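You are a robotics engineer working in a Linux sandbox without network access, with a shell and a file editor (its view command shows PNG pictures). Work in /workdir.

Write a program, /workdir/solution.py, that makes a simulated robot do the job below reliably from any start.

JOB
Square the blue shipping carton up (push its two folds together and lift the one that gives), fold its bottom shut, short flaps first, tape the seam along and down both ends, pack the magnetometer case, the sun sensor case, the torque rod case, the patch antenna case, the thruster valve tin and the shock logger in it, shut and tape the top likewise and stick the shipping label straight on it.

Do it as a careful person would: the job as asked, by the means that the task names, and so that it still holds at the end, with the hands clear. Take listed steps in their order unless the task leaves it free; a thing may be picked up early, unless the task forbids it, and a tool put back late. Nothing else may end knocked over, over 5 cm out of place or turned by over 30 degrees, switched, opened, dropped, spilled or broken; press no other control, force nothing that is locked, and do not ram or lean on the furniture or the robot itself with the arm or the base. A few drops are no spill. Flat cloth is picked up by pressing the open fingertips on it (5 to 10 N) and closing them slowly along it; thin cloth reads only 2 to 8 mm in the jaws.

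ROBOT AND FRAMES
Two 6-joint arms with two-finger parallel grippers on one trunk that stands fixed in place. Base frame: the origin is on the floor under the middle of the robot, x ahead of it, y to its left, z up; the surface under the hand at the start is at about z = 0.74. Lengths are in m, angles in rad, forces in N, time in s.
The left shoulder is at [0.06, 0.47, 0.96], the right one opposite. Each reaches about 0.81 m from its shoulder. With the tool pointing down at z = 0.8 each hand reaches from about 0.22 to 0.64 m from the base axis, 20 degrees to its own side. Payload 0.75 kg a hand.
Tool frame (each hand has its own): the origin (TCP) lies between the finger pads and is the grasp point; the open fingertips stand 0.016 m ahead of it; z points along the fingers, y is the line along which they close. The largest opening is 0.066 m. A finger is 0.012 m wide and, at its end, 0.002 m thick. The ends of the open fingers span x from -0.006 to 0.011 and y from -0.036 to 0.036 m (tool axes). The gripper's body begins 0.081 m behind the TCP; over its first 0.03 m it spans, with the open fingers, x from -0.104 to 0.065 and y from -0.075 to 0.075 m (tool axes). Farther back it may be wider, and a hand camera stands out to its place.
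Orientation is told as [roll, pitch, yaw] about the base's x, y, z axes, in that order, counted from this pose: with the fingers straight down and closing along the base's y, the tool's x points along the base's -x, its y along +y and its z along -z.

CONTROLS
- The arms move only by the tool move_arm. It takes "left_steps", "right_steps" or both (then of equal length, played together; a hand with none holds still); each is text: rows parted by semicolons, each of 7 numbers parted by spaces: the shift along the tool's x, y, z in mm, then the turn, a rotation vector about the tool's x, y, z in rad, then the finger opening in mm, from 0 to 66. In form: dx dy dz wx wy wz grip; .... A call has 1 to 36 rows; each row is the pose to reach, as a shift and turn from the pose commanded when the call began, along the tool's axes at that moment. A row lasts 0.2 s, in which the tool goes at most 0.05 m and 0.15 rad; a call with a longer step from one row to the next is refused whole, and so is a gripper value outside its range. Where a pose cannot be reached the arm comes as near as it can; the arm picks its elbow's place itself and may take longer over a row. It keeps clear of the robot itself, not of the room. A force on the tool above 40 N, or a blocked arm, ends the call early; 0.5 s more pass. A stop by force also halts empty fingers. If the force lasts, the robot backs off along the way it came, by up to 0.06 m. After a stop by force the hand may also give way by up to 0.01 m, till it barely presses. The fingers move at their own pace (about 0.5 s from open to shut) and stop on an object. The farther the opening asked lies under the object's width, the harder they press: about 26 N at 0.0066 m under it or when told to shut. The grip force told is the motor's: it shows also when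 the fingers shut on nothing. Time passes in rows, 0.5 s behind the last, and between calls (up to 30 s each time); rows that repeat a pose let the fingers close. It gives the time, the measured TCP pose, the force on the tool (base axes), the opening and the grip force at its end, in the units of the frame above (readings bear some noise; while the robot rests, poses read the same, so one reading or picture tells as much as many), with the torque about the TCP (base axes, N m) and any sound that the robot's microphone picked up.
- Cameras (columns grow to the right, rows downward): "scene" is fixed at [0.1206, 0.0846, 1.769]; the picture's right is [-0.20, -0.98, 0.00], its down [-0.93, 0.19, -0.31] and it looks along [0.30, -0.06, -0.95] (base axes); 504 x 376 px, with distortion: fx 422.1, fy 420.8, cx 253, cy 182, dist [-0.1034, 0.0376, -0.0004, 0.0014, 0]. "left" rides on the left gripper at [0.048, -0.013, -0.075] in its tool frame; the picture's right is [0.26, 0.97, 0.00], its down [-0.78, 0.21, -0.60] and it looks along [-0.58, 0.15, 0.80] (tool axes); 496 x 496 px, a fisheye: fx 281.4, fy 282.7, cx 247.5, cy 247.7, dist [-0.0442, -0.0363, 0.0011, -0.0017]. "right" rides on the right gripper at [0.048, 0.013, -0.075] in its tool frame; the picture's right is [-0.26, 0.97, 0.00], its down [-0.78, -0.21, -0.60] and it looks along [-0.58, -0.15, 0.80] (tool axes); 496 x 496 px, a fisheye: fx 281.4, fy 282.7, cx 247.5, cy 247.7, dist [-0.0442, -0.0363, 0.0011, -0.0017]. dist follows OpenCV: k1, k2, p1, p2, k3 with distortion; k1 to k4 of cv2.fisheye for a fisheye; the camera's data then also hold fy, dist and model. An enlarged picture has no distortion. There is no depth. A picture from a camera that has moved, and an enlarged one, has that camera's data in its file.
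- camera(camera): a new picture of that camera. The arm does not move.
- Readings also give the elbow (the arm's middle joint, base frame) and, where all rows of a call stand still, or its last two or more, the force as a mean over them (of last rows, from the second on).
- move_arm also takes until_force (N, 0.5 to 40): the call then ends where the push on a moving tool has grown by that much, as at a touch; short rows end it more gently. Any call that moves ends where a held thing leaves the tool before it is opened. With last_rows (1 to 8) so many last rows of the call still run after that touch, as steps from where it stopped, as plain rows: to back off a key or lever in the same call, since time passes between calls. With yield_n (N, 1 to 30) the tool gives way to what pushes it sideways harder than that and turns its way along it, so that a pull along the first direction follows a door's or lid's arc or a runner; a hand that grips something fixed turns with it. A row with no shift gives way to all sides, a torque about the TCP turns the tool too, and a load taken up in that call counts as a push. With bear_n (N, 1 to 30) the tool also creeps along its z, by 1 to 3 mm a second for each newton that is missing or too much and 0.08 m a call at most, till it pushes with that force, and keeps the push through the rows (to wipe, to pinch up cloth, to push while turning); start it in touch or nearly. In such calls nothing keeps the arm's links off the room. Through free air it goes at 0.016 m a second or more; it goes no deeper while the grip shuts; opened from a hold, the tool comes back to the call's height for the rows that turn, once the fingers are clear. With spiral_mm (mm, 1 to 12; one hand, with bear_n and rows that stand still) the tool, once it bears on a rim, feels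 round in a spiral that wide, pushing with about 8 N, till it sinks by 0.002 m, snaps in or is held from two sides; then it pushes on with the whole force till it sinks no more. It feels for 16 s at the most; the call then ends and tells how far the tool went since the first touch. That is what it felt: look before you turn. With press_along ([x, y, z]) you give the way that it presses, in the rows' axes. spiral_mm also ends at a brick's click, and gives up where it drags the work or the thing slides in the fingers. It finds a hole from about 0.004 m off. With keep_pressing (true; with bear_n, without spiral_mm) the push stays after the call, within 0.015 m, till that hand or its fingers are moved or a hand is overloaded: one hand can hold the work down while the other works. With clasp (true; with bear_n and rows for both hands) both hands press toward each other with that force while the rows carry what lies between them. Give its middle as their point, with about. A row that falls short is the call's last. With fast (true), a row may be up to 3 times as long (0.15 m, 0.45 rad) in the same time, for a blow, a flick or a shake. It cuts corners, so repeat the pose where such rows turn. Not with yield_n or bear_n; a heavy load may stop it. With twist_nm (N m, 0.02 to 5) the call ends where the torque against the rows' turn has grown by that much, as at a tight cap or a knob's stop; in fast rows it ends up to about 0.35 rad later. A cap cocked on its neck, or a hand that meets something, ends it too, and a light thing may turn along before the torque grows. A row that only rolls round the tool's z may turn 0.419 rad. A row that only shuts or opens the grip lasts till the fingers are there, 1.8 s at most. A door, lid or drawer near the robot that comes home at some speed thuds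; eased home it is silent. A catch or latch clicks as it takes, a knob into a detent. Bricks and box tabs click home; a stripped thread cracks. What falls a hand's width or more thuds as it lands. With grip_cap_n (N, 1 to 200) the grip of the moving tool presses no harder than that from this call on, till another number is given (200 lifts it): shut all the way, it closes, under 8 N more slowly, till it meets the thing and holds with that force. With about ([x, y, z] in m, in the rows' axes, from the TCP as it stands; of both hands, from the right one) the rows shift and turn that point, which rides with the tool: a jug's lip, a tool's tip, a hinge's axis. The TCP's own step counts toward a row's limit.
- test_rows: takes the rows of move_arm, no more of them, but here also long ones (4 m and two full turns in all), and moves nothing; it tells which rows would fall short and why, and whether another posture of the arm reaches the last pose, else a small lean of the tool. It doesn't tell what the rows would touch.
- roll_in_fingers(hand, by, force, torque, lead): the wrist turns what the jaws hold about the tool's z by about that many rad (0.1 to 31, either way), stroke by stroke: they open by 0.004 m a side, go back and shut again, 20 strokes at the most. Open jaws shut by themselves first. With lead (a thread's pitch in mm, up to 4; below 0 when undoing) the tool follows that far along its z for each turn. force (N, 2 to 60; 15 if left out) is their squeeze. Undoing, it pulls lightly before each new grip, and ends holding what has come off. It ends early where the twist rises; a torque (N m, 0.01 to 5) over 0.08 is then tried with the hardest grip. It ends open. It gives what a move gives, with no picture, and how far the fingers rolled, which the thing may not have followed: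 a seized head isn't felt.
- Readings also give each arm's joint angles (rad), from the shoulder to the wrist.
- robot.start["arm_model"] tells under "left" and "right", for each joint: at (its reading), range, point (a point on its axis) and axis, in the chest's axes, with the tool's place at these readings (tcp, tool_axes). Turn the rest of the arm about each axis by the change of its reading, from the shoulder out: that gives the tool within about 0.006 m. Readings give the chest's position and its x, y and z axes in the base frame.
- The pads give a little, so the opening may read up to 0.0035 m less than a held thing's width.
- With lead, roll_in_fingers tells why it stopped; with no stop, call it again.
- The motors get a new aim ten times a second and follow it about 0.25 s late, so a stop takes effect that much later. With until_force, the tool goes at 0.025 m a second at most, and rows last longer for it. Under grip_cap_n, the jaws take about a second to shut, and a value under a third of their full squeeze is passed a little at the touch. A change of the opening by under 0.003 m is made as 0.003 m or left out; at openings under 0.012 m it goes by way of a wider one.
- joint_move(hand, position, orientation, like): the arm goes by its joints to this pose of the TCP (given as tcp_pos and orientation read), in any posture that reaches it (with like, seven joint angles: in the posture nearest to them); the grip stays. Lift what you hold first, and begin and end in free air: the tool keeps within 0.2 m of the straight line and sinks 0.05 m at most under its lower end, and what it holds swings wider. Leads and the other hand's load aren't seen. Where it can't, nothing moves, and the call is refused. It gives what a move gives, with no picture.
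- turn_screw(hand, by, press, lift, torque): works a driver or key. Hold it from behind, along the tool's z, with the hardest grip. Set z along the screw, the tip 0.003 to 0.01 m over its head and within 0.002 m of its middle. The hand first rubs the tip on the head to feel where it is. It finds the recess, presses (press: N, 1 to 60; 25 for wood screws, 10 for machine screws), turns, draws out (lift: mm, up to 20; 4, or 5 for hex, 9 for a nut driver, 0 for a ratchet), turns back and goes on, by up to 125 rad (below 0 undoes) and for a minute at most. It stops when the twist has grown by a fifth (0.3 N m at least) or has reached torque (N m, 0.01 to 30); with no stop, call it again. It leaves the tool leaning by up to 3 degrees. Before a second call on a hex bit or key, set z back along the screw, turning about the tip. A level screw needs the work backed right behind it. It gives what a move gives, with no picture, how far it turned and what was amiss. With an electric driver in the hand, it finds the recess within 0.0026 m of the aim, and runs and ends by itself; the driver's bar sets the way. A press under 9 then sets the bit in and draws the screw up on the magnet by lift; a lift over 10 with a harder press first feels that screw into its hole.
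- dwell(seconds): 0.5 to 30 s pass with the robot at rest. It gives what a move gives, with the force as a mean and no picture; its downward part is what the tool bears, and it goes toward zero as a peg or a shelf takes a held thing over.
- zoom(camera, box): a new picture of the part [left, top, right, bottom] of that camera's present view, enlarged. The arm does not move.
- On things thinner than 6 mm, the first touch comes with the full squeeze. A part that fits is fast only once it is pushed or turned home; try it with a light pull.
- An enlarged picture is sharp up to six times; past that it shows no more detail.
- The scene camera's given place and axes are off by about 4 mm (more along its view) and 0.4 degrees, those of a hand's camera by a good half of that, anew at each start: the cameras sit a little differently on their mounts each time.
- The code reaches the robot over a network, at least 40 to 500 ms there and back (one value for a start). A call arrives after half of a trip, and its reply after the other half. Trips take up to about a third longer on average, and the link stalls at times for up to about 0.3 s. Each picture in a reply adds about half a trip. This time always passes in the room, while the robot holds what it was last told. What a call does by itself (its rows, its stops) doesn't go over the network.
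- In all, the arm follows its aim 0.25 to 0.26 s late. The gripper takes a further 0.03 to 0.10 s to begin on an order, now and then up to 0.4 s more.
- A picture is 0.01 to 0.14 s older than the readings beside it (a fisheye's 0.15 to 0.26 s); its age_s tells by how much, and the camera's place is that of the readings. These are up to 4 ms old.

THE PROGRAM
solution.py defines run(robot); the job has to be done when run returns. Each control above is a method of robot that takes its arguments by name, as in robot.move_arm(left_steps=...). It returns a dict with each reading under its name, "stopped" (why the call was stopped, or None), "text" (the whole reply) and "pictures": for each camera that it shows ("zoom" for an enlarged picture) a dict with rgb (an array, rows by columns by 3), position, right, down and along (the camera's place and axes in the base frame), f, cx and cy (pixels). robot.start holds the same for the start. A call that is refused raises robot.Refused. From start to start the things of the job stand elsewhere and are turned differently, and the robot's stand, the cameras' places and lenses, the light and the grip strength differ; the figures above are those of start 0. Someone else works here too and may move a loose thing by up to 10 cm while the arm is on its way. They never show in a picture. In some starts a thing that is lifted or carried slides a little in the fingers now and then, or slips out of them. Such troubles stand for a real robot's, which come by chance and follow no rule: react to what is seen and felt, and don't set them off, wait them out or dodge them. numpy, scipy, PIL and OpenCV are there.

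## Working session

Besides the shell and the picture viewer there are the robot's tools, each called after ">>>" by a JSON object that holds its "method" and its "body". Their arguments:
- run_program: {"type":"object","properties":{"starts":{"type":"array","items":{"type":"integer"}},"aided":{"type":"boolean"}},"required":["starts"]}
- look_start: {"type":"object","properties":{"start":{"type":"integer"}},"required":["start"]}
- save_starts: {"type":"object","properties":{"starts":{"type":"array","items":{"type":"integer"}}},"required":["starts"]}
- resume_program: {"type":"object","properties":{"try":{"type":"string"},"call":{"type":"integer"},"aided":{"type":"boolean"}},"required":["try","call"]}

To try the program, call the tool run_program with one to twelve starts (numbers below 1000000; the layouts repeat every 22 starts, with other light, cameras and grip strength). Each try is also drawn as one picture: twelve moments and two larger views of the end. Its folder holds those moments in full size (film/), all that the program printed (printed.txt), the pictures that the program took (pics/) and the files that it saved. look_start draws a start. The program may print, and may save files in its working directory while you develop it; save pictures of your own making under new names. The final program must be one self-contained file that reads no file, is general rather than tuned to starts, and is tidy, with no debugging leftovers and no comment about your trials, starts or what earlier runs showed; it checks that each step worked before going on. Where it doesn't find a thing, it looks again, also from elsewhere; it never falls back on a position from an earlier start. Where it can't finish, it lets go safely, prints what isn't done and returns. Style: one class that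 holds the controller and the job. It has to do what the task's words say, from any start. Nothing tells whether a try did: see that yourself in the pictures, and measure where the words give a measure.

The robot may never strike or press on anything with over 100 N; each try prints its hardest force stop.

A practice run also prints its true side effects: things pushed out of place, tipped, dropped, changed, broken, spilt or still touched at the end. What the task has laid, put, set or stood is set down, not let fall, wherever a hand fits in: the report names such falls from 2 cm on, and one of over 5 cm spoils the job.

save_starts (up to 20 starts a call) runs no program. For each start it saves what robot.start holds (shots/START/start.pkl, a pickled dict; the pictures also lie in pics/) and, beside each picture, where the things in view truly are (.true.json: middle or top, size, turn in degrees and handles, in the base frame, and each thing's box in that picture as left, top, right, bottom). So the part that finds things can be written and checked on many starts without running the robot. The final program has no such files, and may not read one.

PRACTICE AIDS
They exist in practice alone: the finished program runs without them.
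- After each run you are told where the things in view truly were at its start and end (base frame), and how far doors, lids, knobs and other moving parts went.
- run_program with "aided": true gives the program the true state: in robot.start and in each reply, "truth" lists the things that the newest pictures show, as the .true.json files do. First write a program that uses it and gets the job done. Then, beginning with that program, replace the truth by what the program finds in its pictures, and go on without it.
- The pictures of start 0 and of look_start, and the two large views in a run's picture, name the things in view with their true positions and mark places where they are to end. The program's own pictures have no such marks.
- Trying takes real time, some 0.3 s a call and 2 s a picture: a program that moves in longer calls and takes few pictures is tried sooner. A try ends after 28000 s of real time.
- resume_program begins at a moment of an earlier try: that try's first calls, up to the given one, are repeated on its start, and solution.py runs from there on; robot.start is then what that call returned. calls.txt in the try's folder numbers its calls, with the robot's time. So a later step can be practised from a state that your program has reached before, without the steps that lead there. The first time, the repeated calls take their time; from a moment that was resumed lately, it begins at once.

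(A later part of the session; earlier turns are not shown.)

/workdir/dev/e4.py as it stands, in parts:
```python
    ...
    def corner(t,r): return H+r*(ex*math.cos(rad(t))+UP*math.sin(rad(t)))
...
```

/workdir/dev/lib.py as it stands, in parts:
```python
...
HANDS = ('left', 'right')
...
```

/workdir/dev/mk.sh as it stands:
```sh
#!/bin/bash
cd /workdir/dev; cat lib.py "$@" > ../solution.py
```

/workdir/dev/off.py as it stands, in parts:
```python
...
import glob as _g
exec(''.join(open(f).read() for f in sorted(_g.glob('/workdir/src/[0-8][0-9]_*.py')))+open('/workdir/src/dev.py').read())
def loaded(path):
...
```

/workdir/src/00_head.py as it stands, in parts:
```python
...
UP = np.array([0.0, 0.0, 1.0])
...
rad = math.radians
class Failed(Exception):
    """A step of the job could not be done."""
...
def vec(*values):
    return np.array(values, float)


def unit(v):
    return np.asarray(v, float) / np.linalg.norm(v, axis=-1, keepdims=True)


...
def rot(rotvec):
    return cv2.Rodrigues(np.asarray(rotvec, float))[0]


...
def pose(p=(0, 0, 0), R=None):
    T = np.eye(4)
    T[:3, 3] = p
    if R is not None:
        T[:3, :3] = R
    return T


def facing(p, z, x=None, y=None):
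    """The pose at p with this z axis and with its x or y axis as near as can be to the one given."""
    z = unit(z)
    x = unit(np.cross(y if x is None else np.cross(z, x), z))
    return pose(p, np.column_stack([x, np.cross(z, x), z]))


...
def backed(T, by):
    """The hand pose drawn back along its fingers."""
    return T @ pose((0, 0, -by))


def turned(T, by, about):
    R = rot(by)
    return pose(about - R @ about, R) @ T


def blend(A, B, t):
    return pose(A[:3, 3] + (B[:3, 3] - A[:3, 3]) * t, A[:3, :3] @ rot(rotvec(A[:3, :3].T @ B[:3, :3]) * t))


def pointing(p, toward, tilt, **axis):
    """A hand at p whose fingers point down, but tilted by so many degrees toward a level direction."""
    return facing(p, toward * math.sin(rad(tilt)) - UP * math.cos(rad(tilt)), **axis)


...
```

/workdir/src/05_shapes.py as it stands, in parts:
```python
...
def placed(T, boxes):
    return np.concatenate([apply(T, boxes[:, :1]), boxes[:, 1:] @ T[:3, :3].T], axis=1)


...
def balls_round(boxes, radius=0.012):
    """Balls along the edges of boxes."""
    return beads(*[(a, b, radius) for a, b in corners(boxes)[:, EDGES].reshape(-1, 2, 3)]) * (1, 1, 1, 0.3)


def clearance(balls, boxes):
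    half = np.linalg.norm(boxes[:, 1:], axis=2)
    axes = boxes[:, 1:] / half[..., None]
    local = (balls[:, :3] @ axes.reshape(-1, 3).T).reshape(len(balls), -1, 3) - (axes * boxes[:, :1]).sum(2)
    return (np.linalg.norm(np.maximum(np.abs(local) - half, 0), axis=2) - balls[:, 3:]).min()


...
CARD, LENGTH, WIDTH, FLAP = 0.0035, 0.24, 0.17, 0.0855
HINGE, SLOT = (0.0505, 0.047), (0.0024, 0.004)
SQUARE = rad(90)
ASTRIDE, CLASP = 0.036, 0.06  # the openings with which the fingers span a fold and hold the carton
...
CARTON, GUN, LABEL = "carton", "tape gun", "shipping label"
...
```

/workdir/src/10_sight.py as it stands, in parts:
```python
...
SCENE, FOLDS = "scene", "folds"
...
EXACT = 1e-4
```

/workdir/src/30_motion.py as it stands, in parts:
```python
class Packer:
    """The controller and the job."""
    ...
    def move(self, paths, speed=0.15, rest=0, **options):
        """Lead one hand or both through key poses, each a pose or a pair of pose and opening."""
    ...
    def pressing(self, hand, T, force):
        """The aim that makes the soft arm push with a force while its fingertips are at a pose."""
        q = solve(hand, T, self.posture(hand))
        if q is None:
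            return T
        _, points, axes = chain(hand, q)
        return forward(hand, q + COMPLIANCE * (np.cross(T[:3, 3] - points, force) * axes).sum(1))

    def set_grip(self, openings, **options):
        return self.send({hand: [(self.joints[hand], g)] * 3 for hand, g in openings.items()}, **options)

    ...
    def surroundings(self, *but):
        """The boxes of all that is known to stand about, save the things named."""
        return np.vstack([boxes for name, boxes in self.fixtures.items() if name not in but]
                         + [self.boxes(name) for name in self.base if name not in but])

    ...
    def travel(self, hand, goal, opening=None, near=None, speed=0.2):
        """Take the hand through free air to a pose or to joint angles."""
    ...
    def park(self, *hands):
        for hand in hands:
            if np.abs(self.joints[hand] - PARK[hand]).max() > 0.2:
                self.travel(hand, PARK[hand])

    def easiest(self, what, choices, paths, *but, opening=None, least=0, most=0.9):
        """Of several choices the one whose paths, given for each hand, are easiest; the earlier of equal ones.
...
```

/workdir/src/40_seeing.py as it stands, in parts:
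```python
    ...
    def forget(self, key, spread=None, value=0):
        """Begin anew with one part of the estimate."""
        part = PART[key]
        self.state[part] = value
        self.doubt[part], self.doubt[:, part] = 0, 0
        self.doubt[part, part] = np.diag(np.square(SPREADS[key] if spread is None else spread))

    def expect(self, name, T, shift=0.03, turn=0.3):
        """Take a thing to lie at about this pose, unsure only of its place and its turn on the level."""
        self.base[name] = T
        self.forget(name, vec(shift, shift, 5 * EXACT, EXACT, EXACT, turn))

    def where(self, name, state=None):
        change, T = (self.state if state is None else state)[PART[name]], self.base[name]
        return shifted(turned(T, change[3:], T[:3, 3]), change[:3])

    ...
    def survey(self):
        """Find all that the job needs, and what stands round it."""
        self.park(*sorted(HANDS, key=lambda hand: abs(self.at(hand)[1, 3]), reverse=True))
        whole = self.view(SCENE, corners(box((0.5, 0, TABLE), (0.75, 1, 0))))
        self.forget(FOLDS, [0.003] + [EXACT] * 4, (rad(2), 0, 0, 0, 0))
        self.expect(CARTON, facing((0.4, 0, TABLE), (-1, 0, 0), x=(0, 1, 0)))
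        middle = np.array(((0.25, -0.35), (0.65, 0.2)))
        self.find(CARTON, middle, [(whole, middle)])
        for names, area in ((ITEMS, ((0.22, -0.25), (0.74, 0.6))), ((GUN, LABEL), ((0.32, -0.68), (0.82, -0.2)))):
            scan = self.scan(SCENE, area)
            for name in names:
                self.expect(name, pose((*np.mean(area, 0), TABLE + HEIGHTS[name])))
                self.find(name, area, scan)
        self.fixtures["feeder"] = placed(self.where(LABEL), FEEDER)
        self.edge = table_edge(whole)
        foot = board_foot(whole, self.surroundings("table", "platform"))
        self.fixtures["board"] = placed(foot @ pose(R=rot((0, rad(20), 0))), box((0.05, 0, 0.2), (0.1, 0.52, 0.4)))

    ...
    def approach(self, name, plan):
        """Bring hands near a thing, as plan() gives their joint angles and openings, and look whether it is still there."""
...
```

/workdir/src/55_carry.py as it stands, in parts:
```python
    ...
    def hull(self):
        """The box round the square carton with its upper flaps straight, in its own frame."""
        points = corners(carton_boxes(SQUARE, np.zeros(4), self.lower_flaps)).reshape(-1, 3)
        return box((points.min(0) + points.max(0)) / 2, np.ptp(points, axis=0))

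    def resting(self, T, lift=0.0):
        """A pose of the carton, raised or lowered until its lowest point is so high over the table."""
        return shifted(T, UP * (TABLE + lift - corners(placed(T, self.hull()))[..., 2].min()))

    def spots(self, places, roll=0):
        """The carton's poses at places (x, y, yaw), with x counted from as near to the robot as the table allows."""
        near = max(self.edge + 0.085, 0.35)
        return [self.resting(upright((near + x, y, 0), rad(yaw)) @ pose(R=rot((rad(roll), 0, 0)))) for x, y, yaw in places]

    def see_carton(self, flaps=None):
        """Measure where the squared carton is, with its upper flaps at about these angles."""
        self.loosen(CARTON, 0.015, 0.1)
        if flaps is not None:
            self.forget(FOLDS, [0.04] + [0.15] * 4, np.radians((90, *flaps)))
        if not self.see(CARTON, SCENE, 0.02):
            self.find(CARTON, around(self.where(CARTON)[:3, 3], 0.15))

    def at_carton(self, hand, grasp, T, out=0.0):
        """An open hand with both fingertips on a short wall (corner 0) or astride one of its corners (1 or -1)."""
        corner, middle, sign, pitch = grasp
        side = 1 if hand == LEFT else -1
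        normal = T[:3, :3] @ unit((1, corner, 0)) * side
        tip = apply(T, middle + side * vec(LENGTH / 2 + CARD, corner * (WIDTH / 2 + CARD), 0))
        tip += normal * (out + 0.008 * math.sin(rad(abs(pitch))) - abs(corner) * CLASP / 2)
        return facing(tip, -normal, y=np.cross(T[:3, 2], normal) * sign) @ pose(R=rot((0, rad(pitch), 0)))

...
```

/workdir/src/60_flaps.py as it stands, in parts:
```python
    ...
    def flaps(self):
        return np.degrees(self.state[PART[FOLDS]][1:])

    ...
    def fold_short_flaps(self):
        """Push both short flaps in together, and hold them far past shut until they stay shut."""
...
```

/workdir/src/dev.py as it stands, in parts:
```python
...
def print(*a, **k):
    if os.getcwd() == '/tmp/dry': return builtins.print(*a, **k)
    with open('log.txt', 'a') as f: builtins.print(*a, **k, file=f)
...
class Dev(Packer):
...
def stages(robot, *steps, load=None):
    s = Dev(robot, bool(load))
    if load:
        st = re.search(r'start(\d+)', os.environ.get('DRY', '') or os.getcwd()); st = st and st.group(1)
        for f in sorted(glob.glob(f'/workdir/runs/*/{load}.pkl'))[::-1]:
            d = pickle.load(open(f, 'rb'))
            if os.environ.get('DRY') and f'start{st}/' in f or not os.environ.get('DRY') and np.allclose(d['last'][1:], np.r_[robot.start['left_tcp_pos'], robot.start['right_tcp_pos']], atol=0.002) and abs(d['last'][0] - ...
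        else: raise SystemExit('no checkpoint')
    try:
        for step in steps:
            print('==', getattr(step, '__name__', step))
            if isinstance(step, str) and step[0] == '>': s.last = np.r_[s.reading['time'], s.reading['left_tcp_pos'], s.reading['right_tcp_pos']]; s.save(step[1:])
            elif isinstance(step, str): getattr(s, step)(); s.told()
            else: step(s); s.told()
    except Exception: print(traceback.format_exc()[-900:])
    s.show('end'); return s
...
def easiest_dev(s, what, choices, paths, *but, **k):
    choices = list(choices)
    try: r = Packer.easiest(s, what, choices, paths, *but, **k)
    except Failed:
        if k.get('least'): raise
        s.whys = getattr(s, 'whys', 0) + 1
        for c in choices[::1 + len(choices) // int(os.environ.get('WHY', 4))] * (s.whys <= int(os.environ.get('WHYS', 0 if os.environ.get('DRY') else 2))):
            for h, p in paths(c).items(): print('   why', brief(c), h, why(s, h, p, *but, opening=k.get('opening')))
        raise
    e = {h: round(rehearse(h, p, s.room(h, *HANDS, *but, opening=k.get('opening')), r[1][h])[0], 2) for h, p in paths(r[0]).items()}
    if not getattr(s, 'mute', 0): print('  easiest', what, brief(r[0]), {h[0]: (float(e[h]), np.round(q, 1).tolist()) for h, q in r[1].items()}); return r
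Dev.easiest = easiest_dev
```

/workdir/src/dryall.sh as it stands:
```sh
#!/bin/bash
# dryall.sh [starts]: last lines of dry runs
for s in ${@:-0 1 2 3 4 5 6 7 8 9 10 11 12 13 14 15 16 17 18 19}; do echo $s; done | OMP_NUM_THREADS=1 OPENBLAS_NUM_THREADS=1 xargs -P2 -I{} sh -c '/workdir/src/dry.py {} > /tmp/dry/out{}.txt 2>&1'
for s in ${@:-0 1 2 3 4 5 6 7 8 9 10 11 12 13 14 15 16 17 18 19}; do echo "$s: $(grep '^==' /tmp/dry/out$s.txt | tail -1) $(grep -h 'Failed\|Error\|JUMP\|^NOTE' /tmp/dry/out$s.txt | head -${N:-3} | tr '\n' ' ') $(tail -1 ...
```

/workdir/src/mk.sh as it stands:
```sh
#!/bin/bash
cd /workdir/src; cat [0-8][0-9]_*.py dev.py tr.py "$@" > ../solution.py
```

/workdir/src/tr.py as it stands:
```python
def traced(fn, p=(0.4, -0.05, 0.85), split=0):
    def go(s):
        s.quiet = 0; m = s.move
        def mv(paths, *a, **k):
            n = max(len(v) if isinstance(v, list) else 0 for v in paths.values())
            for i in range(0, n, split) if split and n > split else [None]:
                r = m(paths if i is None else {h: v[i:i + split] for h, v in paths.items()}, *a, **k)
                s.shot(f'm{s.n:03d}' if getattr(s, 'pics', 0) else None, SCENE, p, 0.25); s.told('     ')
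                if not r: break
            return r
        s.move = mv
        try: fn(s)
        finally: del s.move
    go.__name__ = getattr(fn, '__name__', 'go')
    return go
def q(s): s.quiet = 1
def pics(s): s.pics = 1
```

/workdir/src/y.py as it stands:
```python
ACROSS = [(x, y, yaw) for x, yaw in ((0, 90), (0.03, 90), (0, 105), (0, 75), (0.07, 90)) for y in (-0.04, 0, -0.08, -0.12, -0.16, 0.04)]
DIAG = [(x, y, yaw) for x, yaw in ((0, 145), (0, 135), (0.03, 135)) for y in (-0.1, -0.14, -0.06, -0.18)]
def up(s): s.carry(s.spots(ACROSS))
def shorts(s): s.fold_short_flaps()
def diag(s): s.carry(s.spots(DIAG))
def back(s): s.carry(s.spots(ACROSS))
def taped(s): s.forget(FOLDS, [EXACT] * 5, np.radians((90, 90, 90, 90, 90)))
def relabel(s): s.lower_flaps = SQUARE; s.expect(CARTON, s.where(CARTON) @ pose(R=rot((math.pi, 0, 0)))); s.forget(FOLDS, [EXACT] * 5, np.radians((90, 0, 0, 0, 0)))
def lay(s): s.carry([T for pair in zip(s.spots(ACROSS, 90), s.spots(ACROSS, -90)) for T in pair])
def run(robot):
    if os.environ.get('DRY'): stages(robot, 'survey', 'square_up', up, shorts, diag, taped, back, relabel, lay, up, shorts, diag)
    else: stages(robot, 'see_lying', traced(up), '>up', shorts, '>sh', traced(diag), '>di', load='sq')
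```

```bash
cd /workdir/src; python3 - <<'E'
s=open('/workdir/src/dev.py').read()
s=s.replace("    if not getattr(s, 'mute', 0): print('  easiest', what,","    s.lines = getattr(s, 'lines', {}); s.lines[what, tuple(r[1])] = ('  easiest', what,")
s+='''
def travel_dev(s, *a, **k):
    for l in getattr(s, 'lines', {}).values(): print(*l)
    s.lines = {}; return Packer.travel(s, *a, **k)
Dev.travel = travel_dev
'''
s=s.replace("print('==', getattr(step, '__name__', step))","print('==', getattr(step, '__name__', step)); s.whys = 0 if i == len(steps) - 1 - int(os.environ.get('BACK', 0)) or not os.environ.get('DRY') else 99").replace("for step in steps:","for i, step in enumerate(steps):")
open('/workdir/src/dev.py','w').write(s)
E
./mk.sh y.py; WHYS=3 WHY=8 ./dry.py 0 | cut -c1-260 | sed -n '/== diag/,$p' | tail -42
```

```text
== taped
== back
  easiest hold the carton [-1, [0.0, 0.0, -0.012], -1, 25] {'l': (0.99, [-0.8, 0.4, 2.3, 0.8, -0.7, -0.4])}
  easiest hold the carton [-1, [0.0, 0.0, -0.012], -1, 25] {'r': (0.97, [0.1, 0.5, 2.0, -1.9, -1.3, 0.7])}
== relabel
== lay
  easiest hold the carton [0, [0.0, 0.041, 0.006], 1, 8] {'l': (0.99, [-0.5, 0.5, 2.4, 0.8, -1.3, -0.2])}
  easiest hold the carton [0, [0.0, 0.041, 0.006], 1, 8] {'r': (0.98, [0.2, 0.8, 1.7, -1.7, -1.5, 0.7])}
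== up
  easiest hold the carton [0, [0.0, 0.041, 0.03], -1, 8] {'l': (0.97, [-0.4, 0.7, 2.0, 1.4, -1.5, -2.0])}
  easiest hold the carton [0, [0.0, 0.041, 0.03], -1, 8] {'r': (0.9, [0.2, 0.7, 2.0, -1.6, -1.6, 2.0])}
== shorts
  easiest fold the short flaps 0 {'l': (0.99, [-0.7, 0.4, 1.9, -1.0, 0.6, 0.1])}
  easiest fold the short flaps 0 {'r': (0.98, [0.1, 0.1, 2.3, 1.0, 0.9, -0.6])}
== diag
   why [-1, [0.0, 0.0, 0.03], 1, 25] left 
   why [-1, [0.0, 0.0, 0.03], -1, 25] left 
   why [-1, [0.0, 0.0, 0.03], 1, -30] left 
   why [-1, [0.0, 0.0, 0.03], -1, -30] left 
   why [-1, [0.0, 0.0, 0.03], 1, 10] left 
   why [-1, [0.0, 0.0, 0.03], -1, 10] left 
   why [1, [0.0, 0.0, 0.03], 1, 25] left {'room': 9, 'reach': 9, 'bend': 9, 'gap': (9, ''), 'lost': 0} || {'room': (0.06), 'reach': (0.182), 'bend': (1.84), 'gap': ((-0.04), 'platfo', 0), 'lost': 3}
   why [1, [0.0, 0.0, 0.03], -1, 25] left {'room': (0.25), 'reach': (0.074), 'bend': (0.74), 'gap': ((-0.016), 'platfo', 0), 'lost': 6} || {'room': (0.24), 'reach': (0.074), 'bend': (0.74), 'gap': ((-0.016), 'platfo', 0), 'lost': 6}
   why [1, [0.0, 0.0, 0.03], 1, -30] left {'room': (0.29), 'reach': (0.075), 'bend': (0.62), 'gap': ((-0.03), 'platfo', 0), 'lost': 6} || {'room': (0.29), 'reach': (0.075), 'bend': (0.62), 'gap': ((-0.03), 'platfo', 0), 'lost': 6}
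   why [1, [0.0, 0.0, 0.03], -1, -30] left {'room': 9, 'reach': 9, 'bend': 9, 'gap': (9, ''), 'lost': 0} || {'room': 9, 'reach': 9, 'bend': 9, 'gap': (9, ''), 'lost': 0}
   why [1, [0.0, 0.0, 0.03], 1, 10] left {'room': 9, 'reach': 9, 'bend': 9, 'gap': (9, ''), 'lost': 0} || {'room': (0.11), 'reach': (0.117), 'bend': (1.54), 'gap': ((-0.04), 'platfo', 0), 'lost': 5}
   why [1, [0.0, 0.0, 0.03], -1, 10] left {'room': (0.13), 'reach': (0.066), 'bend': (1.12), 'gap': ((-0.023), 'platfo', 0), 'lost': 6} || {'room': (0.07), 'reach': (0.066), 'bend': (1.12), 'gap': ((-0.023), 'platfo', 0), 'lost': 6}
   why [-1, [0.0, 0.0, 0.03], 1, 25] left 
   why [-1, [0.0, 0.0, 0.03], -1, 25] left 
   why [-1, [0.0, 0.0, 0.03], 1, -30] left 
   why [-1, [0.0, 0.0, 0.03], -1, -30] left 
   why [-1, [0.0, 0.0, 0.03], 1, 10] left 
   why [-1, [0.0, 0.0, 0.03], -1, 10] left 
Traceback (most recent call last):
  File "<string>", line 1316, in stages
  File "<string>", line 1370, in diag
  File "<string>", line 1182, in carry
  File "<string>", line 948, in approach
  File "<string>", line 1171, in plan
Failed: there is no way to move the carton

dry end 0 386.79999999999995
```

```bash
cd /workdir/src; python3 - <<'E'
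s=open('55_carry.py').read()
s=s[:s.index("    def at_carton(")]
s+='''    def roll_over(self, spots):
        """Lift the carton by its short walls and give it a quarter roll. Only the fingers' very ends hold by friction."""
        def grasps(side, start, goal):
            middle = sum(T[2, :3] * (0.87 - T[2, 3]) for T in (start, goal)).clip((0, -0.042, -0.03), (0, 0.042, 0.03))
            return [facing(middle + (side * (LENGTH / 2 + CARD), 0, 0), (-side, 0, 0), y=(0, sign, 0)) @ pitched(pitch)
                    for pitch in (8, 0, -8) for sign in (1, -1)]

        self.carry(spots, grasps, CLASP, CLASP, 0.04, 10)

    def slide_shut(self, spots):
        """Slide the shut carton with each hand astride a corner."""
        def grasps(side, *_):
            out = side * unit((1, -1, 0))
            tip = side * vec(LENGTH / 2 + CARD, -WIDTH / 2 - CARD, 0) + out * (0.005 - CLASP / 2) + UP * 0.02
            return [pointing(tip, -out, tilt, y=np.cross(UP, out) * sign) for tilt in (55, 40) for sign in (1, -1)]

        self.carry(spots, grasps, CLASP, CLASP)

    def slide_open(self, spots, then):
        """Slide the carton by its two standing long flaps."""
        def grasps(side, *_):
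            return [pointing(vec(side * along, -side * (WIDTH + CARD) / 2, HINGE[0] + FLAP - 0.035), vec(-side, 0, 0), tilt,
                             y=(0, sign, 0)) for along, tilt in ((0.06, 20), (0.06, 0), (0.08, 40), (0, 0)) for sign in (1, -1)]

        self.carry(spots, grasps, 0.04, 0, 0.003, then=then)

    def carry(self, spots, grasps, wide, narrow, lift=0.0, squeeze=0, then=None):
        """Take the carton in both hands to the best of some spots; then(T) tells how easy the next steps are at one."""
        others = balls_round(self.surroundings(CARTON, "table", "platform"))
        way = {}

        def course(goal):
            start = self.resting(self.where(CARTON))
            between = [self.resting(blend(start, goal, t), lift) for t in np.linspace(0, 1, 9)]
            return [start, *between, self.resting(goal, min(lift, 0.006)), goal]

        def path(grasp, steps):
            poses = [T @ grasp for T in steps[:1] + steps[1:-2:2] + steps[-1:]]
            return [backed(poses[0], back), *poses, backed(poses[-1], back)]

        def plan():
            best = 0, None
            for goal in spots:
                steps, tried = course(goal), {}
                gaps = [clearance(others, placed(T, self.hull())) for T in steps[3:]]
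                ease = min(1, 0.2 + min(gaps) / 0.02, gaps[-1] / 0.025)
                try:
                    for hand, side in zip(HANDS, (1, -1)):
                        tried[hand] = self.easiest("hold the carton", grasps(side, steps[0], goal),
                                                   lambda grasp: {hand: path(grasp, steps)}, CARTON,
                                                   opening=wide, least=best[0] * 1.1, most=ease)
                        ease = self.ease
                except Failed:
                    continue
                ease = min(ease, then(goal)) if then else ease
                if ease > best[0]:
                    best = ease, dict(tried, goal=goal)
                if ease > 0.7:
                    break
            if not best[0]:
                raise Failed("there is no way to move the carton")
            way.update(best[1])
            return {hand: (way[hand][1][hand], wide) for hand in HANDS}

        def holding(poses):
            return {hand: [self.pressing(hand, T @ way[hand][0], -side * squeeze * T[:3, 0]) for T in poses]
                    for hand, side in zip(HANDS, (1, -1))}

        def beside(T, *gaps):
            return {hand: [backed(T @ way[hand][0], gap) for gap in gaps] for hand in HANDS}

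        back = 0.035 if narrow else 0.06
        self.approach(CARTON, plan)
        steps = course(way["goal"])
        self.move(beside(steps[0], 0.008), 0.06)
        self.move(holding(steps[:1]), 0.025)
        self.set_grip(dict.fromkeys(HANDS, narrow))
        if self.move(holding(steps[1:-1]), 0.08):
            self.move(holding(steps[-1:]), 0.02, rest=1)
        self.set_grip(dict.fromkeys(HANDS, wide))
        self.move(beside(steps[-1], 0.003, back), 0.05)
        self.expect(CARTON, steps[-1])
        self.park(*HANDS)
        self.see_carton(self.flaps())
'''
open('55_carry.py','w').write(s)
s=open('00_head.py').read()
s=s.replace('''def turned(T, by, about):''','''def pitched(degrees):
    return pose(R=rot((0, rad(degrees), 0)))


def rolled(degrees):
    return pose(R=rot((rad(degrees), 0, 0)))


def turned(T, by, about):''')
open('00_head.py','w').write(s)
s=open('55_carry.py').read()
s=s.replace("pose(R=rot((rad(roll), 0, 0)))","rolled(roll)")
open('55_carry.py','w').write(s)
s=open('40_seeing.py').read()
s=s.replace("foot @ pose(R=rot((0, rad(20), 0)))","foot @ pitched(20)")
open('40_seeing.py','w').write(s)
E
cat > y.py <<'E'
ACROSS = [(x, y, yaw) for x, yaw in ((0, 90), (0.03, 90), (0, 105), (0, 75), (0.07, 90)) for y in (-0.04, 0, -0.08, -0.12, -0.16, 0.04)]
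DIAG = [(x, y, yaw) for x, yaw in ((0, 145), (0, 135), (0.03, 135)) for y in (-0.1, -0.14, -0.06, -0.18)]
def up(s): s.roll_over(s.spots(ACROSS))
def shorts(s): s.fold_short_flaps()
def diag(s): s.slide_open(s.spots(DIAG), None)
def back(s): s.slide_shut(s.spots(ACROSS))
def taped(s): s.forget(FOLDS, [EXACT] * 5, np.radians((90, 90, 90, 90, 90)))
def relabel(s): s.lower_flaps = SQUARE; s.expect(CARTON, s.where(CARTON) @ pose(R=rot((math.pi, 0, 0)))); s.forget(FOLDS, [EXACT] * 5, np.radians((90, 0, 0, 0, 0)))
def lay(s): s.roll_over([T for pair in zip(s.spots(ACROSS, 90), s.spots(ACROSS, -90)) for T in pair])
def run(robot):
    if os.environ.get('DRY'): stages(robot, 'survey', 'square_up', up, shorts, diag, taped, back, relabel, lay, up, shorts, diag)
    else: stages(robot, 'see_lying', traced(up), '>up', shorts, '>sh', traced(diag), '>di', load='sq')
E
./mk.sh y.py; time ./dryall.sh;  cut -c1-200 /tmp/dry/out0.txt | tail -32
```

```text
0: == diag  dry end 0 437.70
1: == diag  dry end 1 439.20
2: == diag  dry end 2 438.00
3: == diag  dry end 3 435.9
4: == diag  dry end 4 441.40
5: == diag  dry end 5 433.70
6: == diag  dry end 6 439.1
7: == up Failed: there is no way to move the carton  dry end 7 99.599
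8: == up Failed: there is no way to move the carton  dry end 8 95.199
9: == diag  dry end 9 429.10
10: == diag  dry end 10 428.9
11: == diag JUMP right 0.5149009712820445  dry end 11 444.1
12: == diag  dry end 12 436.9
13: == diag Failed: there is no way to move the carton  dry end 13 185.6
14: == up Failed: there is no way to move the carton  dry end 14 94.19
15: == diag  dry end 15 439.6
16: == diag  dry end 16 419.4
17: == diag Failed: there is no way to move the carton  dry end 17 186.4
18: == diag  dry end 18 435.1
19: == diag  dry end 19 438.2
== square_up
  easiest reach the folds [0.035, 28, 0, 0, 0, 0] {'l': (0.98, [-0.7, 0.5, 1.9, -0.7, 0.6, 0.0])}
  easiest reach the folds [0.035, 28, 0, 0, 0, 0] {'r': (0.99, [0.3, 0.1, 2.4, 0.9, 0.6, -0.4])}
  easiest reach the folds [0.035, 28, 0, 0.04, 0, 1] {'l': (0.86, [-0.7, 0.5, 1.9, -0.7, 0.6, 0.0])}
  easiest reach the folds [0, 28, 0, 0.04, 0, 1] {'r': (0.99, [0.3, 0.1, 2.2, 0.7, 0.8, -0.1])}
== up
  easiest hold the carton T {'l': (0.98, [-0.4, 0.7, 2.0, 1.1, -1.4, 1.2])}
  easiest hold the carton T {'r': (0.97, [0.2, 0.6, 2.4, -1.2, -1.5, -1.5])}
== shorts
  easiest fold the short flaps 0 {'l': (0.99, [-0.6, 0.1, 2.0, -0.9, 0.8, -0.0])}
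  easiest fold the short flaps 0 {'r': (0.99, [0.3, -0.0, 2.1, 0.9, 1.0, -0.1])}
== diag
  easiest hold the carton T {'l': (0.98, [-0.6, 0.3, 1.4, -0.6, 1.1, 1.2])}
  easiest hold the carton T {'r': (0.99, [0.9, -0.1, 1.7, 0.2, 1.2, -0.7])}
== taped
== back
  easiest hold the carton T {'l': (0.87, [-0.9, 0.2, 2.0, -0.7, 0.5, -2.1])}
  easiest hold the carton T {'r': (0.97, [0.1, 0.3, 2.0, -2.1, -1.2, 1.0])}
== relabel
== lay
  easiest hold the carton T {'l': (0.98, [-0.4, 0.6, 2.1, 1.3, -1.3, -0.5])}
  easiest hold the carton T {'r': (0.98, [0.2, 0.6, 2.1, -1.5, -1.4, 0.4])}
== up
  easiest hold the carton T {'l': (0.83, [-0.4, 0.7, 1.9, 1.4, -1.5, -2.0])}
  easiest hold the carton T {'r': (0.9, [0.2, 0.7, 2.0, -1.5, -1.6, 2.0])}
== shorts
  easiest fold the short flaps 0 {'l': (0.99, [-0.7, 0.3, 2.0, -1.1, 0.6, 0.2])}
  easiest fold the short flaps 0 {'r': (0.98, [0.2, 0.1, 2.3, 1.0, 0.9, -0.5])}
== diag
  easiest hold the carton T {'l': (0.98, [-0.7, 0.5, 1.4, -0.7, 0.9, 1.3])}
  easiest hold the carton T {'r': (0.99, [0.9, -0.1, 2.0, 0.3, 0.9, -0.8])}
dry end 0 437.7000000000001
real	0m58.702s
user	1m53.097s
sys	0m0.873s
```

```bash
cd /workdir/src; ls -la . old; wc -l *.py; cat mk.sh dryall.sh lg.sh
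```

```text
.:
total 140
drwxr-xr-x 3 agent agent  4096 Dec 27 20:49 .
drwxr-xr-x 8 agent agent  4096 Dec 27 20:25 ..
-rw-r--r-- 1 agent agent  7550 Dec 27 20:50 00_head.py
-rw-r--r-- 1 agent agent  5528 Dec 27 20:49 05_shapes.py
-rw-r--r-- 1 agent agent  9869 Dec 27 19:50 10_sight.py
-rw-r--r-- 1 agent agent 11504 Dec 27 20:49 30_motion.py
-rw-r--r-- 1 agent agent 13873 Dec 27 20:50 40_seeing.py
-rw-r--r-- 1 agent agent  7730 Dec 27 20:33 50_square.py
-rw-r--r-- 1 agent agent  5590 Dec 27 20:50 55_carry.py
-rw-r--r-- 1 agent agent  2600 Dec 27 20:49 60_flaps.py
-rw-r--r-- 1 agent agent  7014 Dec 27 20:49 dev.py
-rwxr-xr-x 1 agent agent  2728 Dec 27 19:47 dry.py
-rw-r--r-- 1 agent agent   463 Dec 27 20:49 dry_more.py
-rwxr-xr-x 1 agent agent   516 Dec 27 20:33 dryall.sh
-rwxr-xr-x 1 agent agent   356 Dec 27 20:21 lg.sh
-rwxr-xr-x 1 agent agent    84 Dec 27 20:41 mk.sh
drwxr-xr-x 2 agent agent  4096 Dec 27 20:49 old
-rw-r--r-- 1 agent agent   720 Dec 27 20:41 tr.py
-rw-r--r-- 1 agent agent  1002 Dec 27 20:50 y.py
-rw-r--r-- 1 agent agent  1376 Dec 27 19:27 y0.py
-rw-r--r-- 1 agent agent  1443 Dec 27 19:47 y1.py
-rw-r--r-- 1 agent agent  2119 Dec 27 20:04 y2.py
-rw-r--r-- 1 agent agent  1043 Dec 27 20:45 y3.py

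old:
total 68
drwxr-xr-x 2 agent agent 4096 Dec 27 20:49 .
drwxr-xr-x 3 agent agent 4096 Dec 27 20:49 ..
-rw-r--r-- 1 agent agent 6091 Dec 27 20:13 50_square_v1.py
-rw-r--r-- 1 agent agent 6184 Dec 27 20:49 55_carry_v1.py
-rw-r--r-- 1 agent agent 1961 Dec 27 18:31 x1.py
-rw-r--r-- 1 agent agent 1717 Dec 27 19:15 x10.py
-rw-r--r-- 1 agent agent 1151 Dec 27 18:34 x2.py
-rw-r--r-- 1 agent agent 1179 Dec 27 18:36 x3.py
-rw-r--r-- 1 agent agent 1440 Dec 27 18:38 x4.py
-rw-r--r-- 1 agent agent 1146 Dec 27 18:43 x5.py
-rw-r--r-- 1 agent agent  610 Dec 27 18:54 x6.py
-rw-r--r-- 1 agent agent 1833 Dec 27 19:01 x7.py
-rw-r--r-- 1 agent agent 2146 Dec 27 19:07 x8.py
-rw-r--r-- 1 agent agent 1182 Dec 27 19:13 x9.py
-rw-r--r-- 1 agent agent  165 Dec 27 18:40 xg.py
  215 00_head.py
  111 05_shapes.py
  184 10_sight.py
  227 30_motion.py
  232 40_seeing.py
  136 50_square.py
  109 55_carry.py
   51 60_flaps.py
  106 dev.py
   39 dry.py
    8 dry_more.py
   17 tr.py
   12 y.py
   17 y0.py
   19 y1.py
   22 y2.py
   15 y3.py
 1520 total
#!/bin/bash
cd /workdir/src; cat [0-8][0-9]_*.py dev.py tr.py "$@" > ../solution.py
#!/bin/bash
# dryall.sh [starts]: last lines of dry runs
for s in ${@:-0 1 2 3 4 5 6 7 8 9 10 11 12 13 14 15 16 17 18 19}; do echo $s; done | OMP_NUM_THREADS=1 OPENBLAS_NUM_THREADS=1 xargs -P2 -I{} sh -c '/workdir/src/dry.py {} > /tmp/dry/out{}.txt 2>&1'
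for s in ${@:-0 1 2 3 4 5 6 7 8 9 10 11 12 13 14 15 16 17 18 19}; do echo "$s: $(grep '^==' /tmp/dry/out$s.txt | tail -1) $(grep -h 'Failed\|Error\|JUMP\|^NOTE' /tmp/dry/out$s.txt | head -${N:-3} | tr '\n' ' ') $(tail -1 /tmp/dry/out$s.txt | cut -c1-16)"; done
#!/bin/bash
# lg.sh RUN_start [from-pattern]: compact log
sed -n "/${2:-== }/,\$p" /workdir/runs/$1/log.txt | grep -v '^  File\|^    [~a-z]' | sed 's/stopped in row//; s/: the force on the tool passed its limit//; s/(the readings[^|]*|/|/; s/ [a-z]*f=-\?0\b//g' | cut -c1-${W:-200} | awk '/^     /{printf "%s",$0;next}{printf "\n%s",$0}' | sed 's/  */ /g'
```

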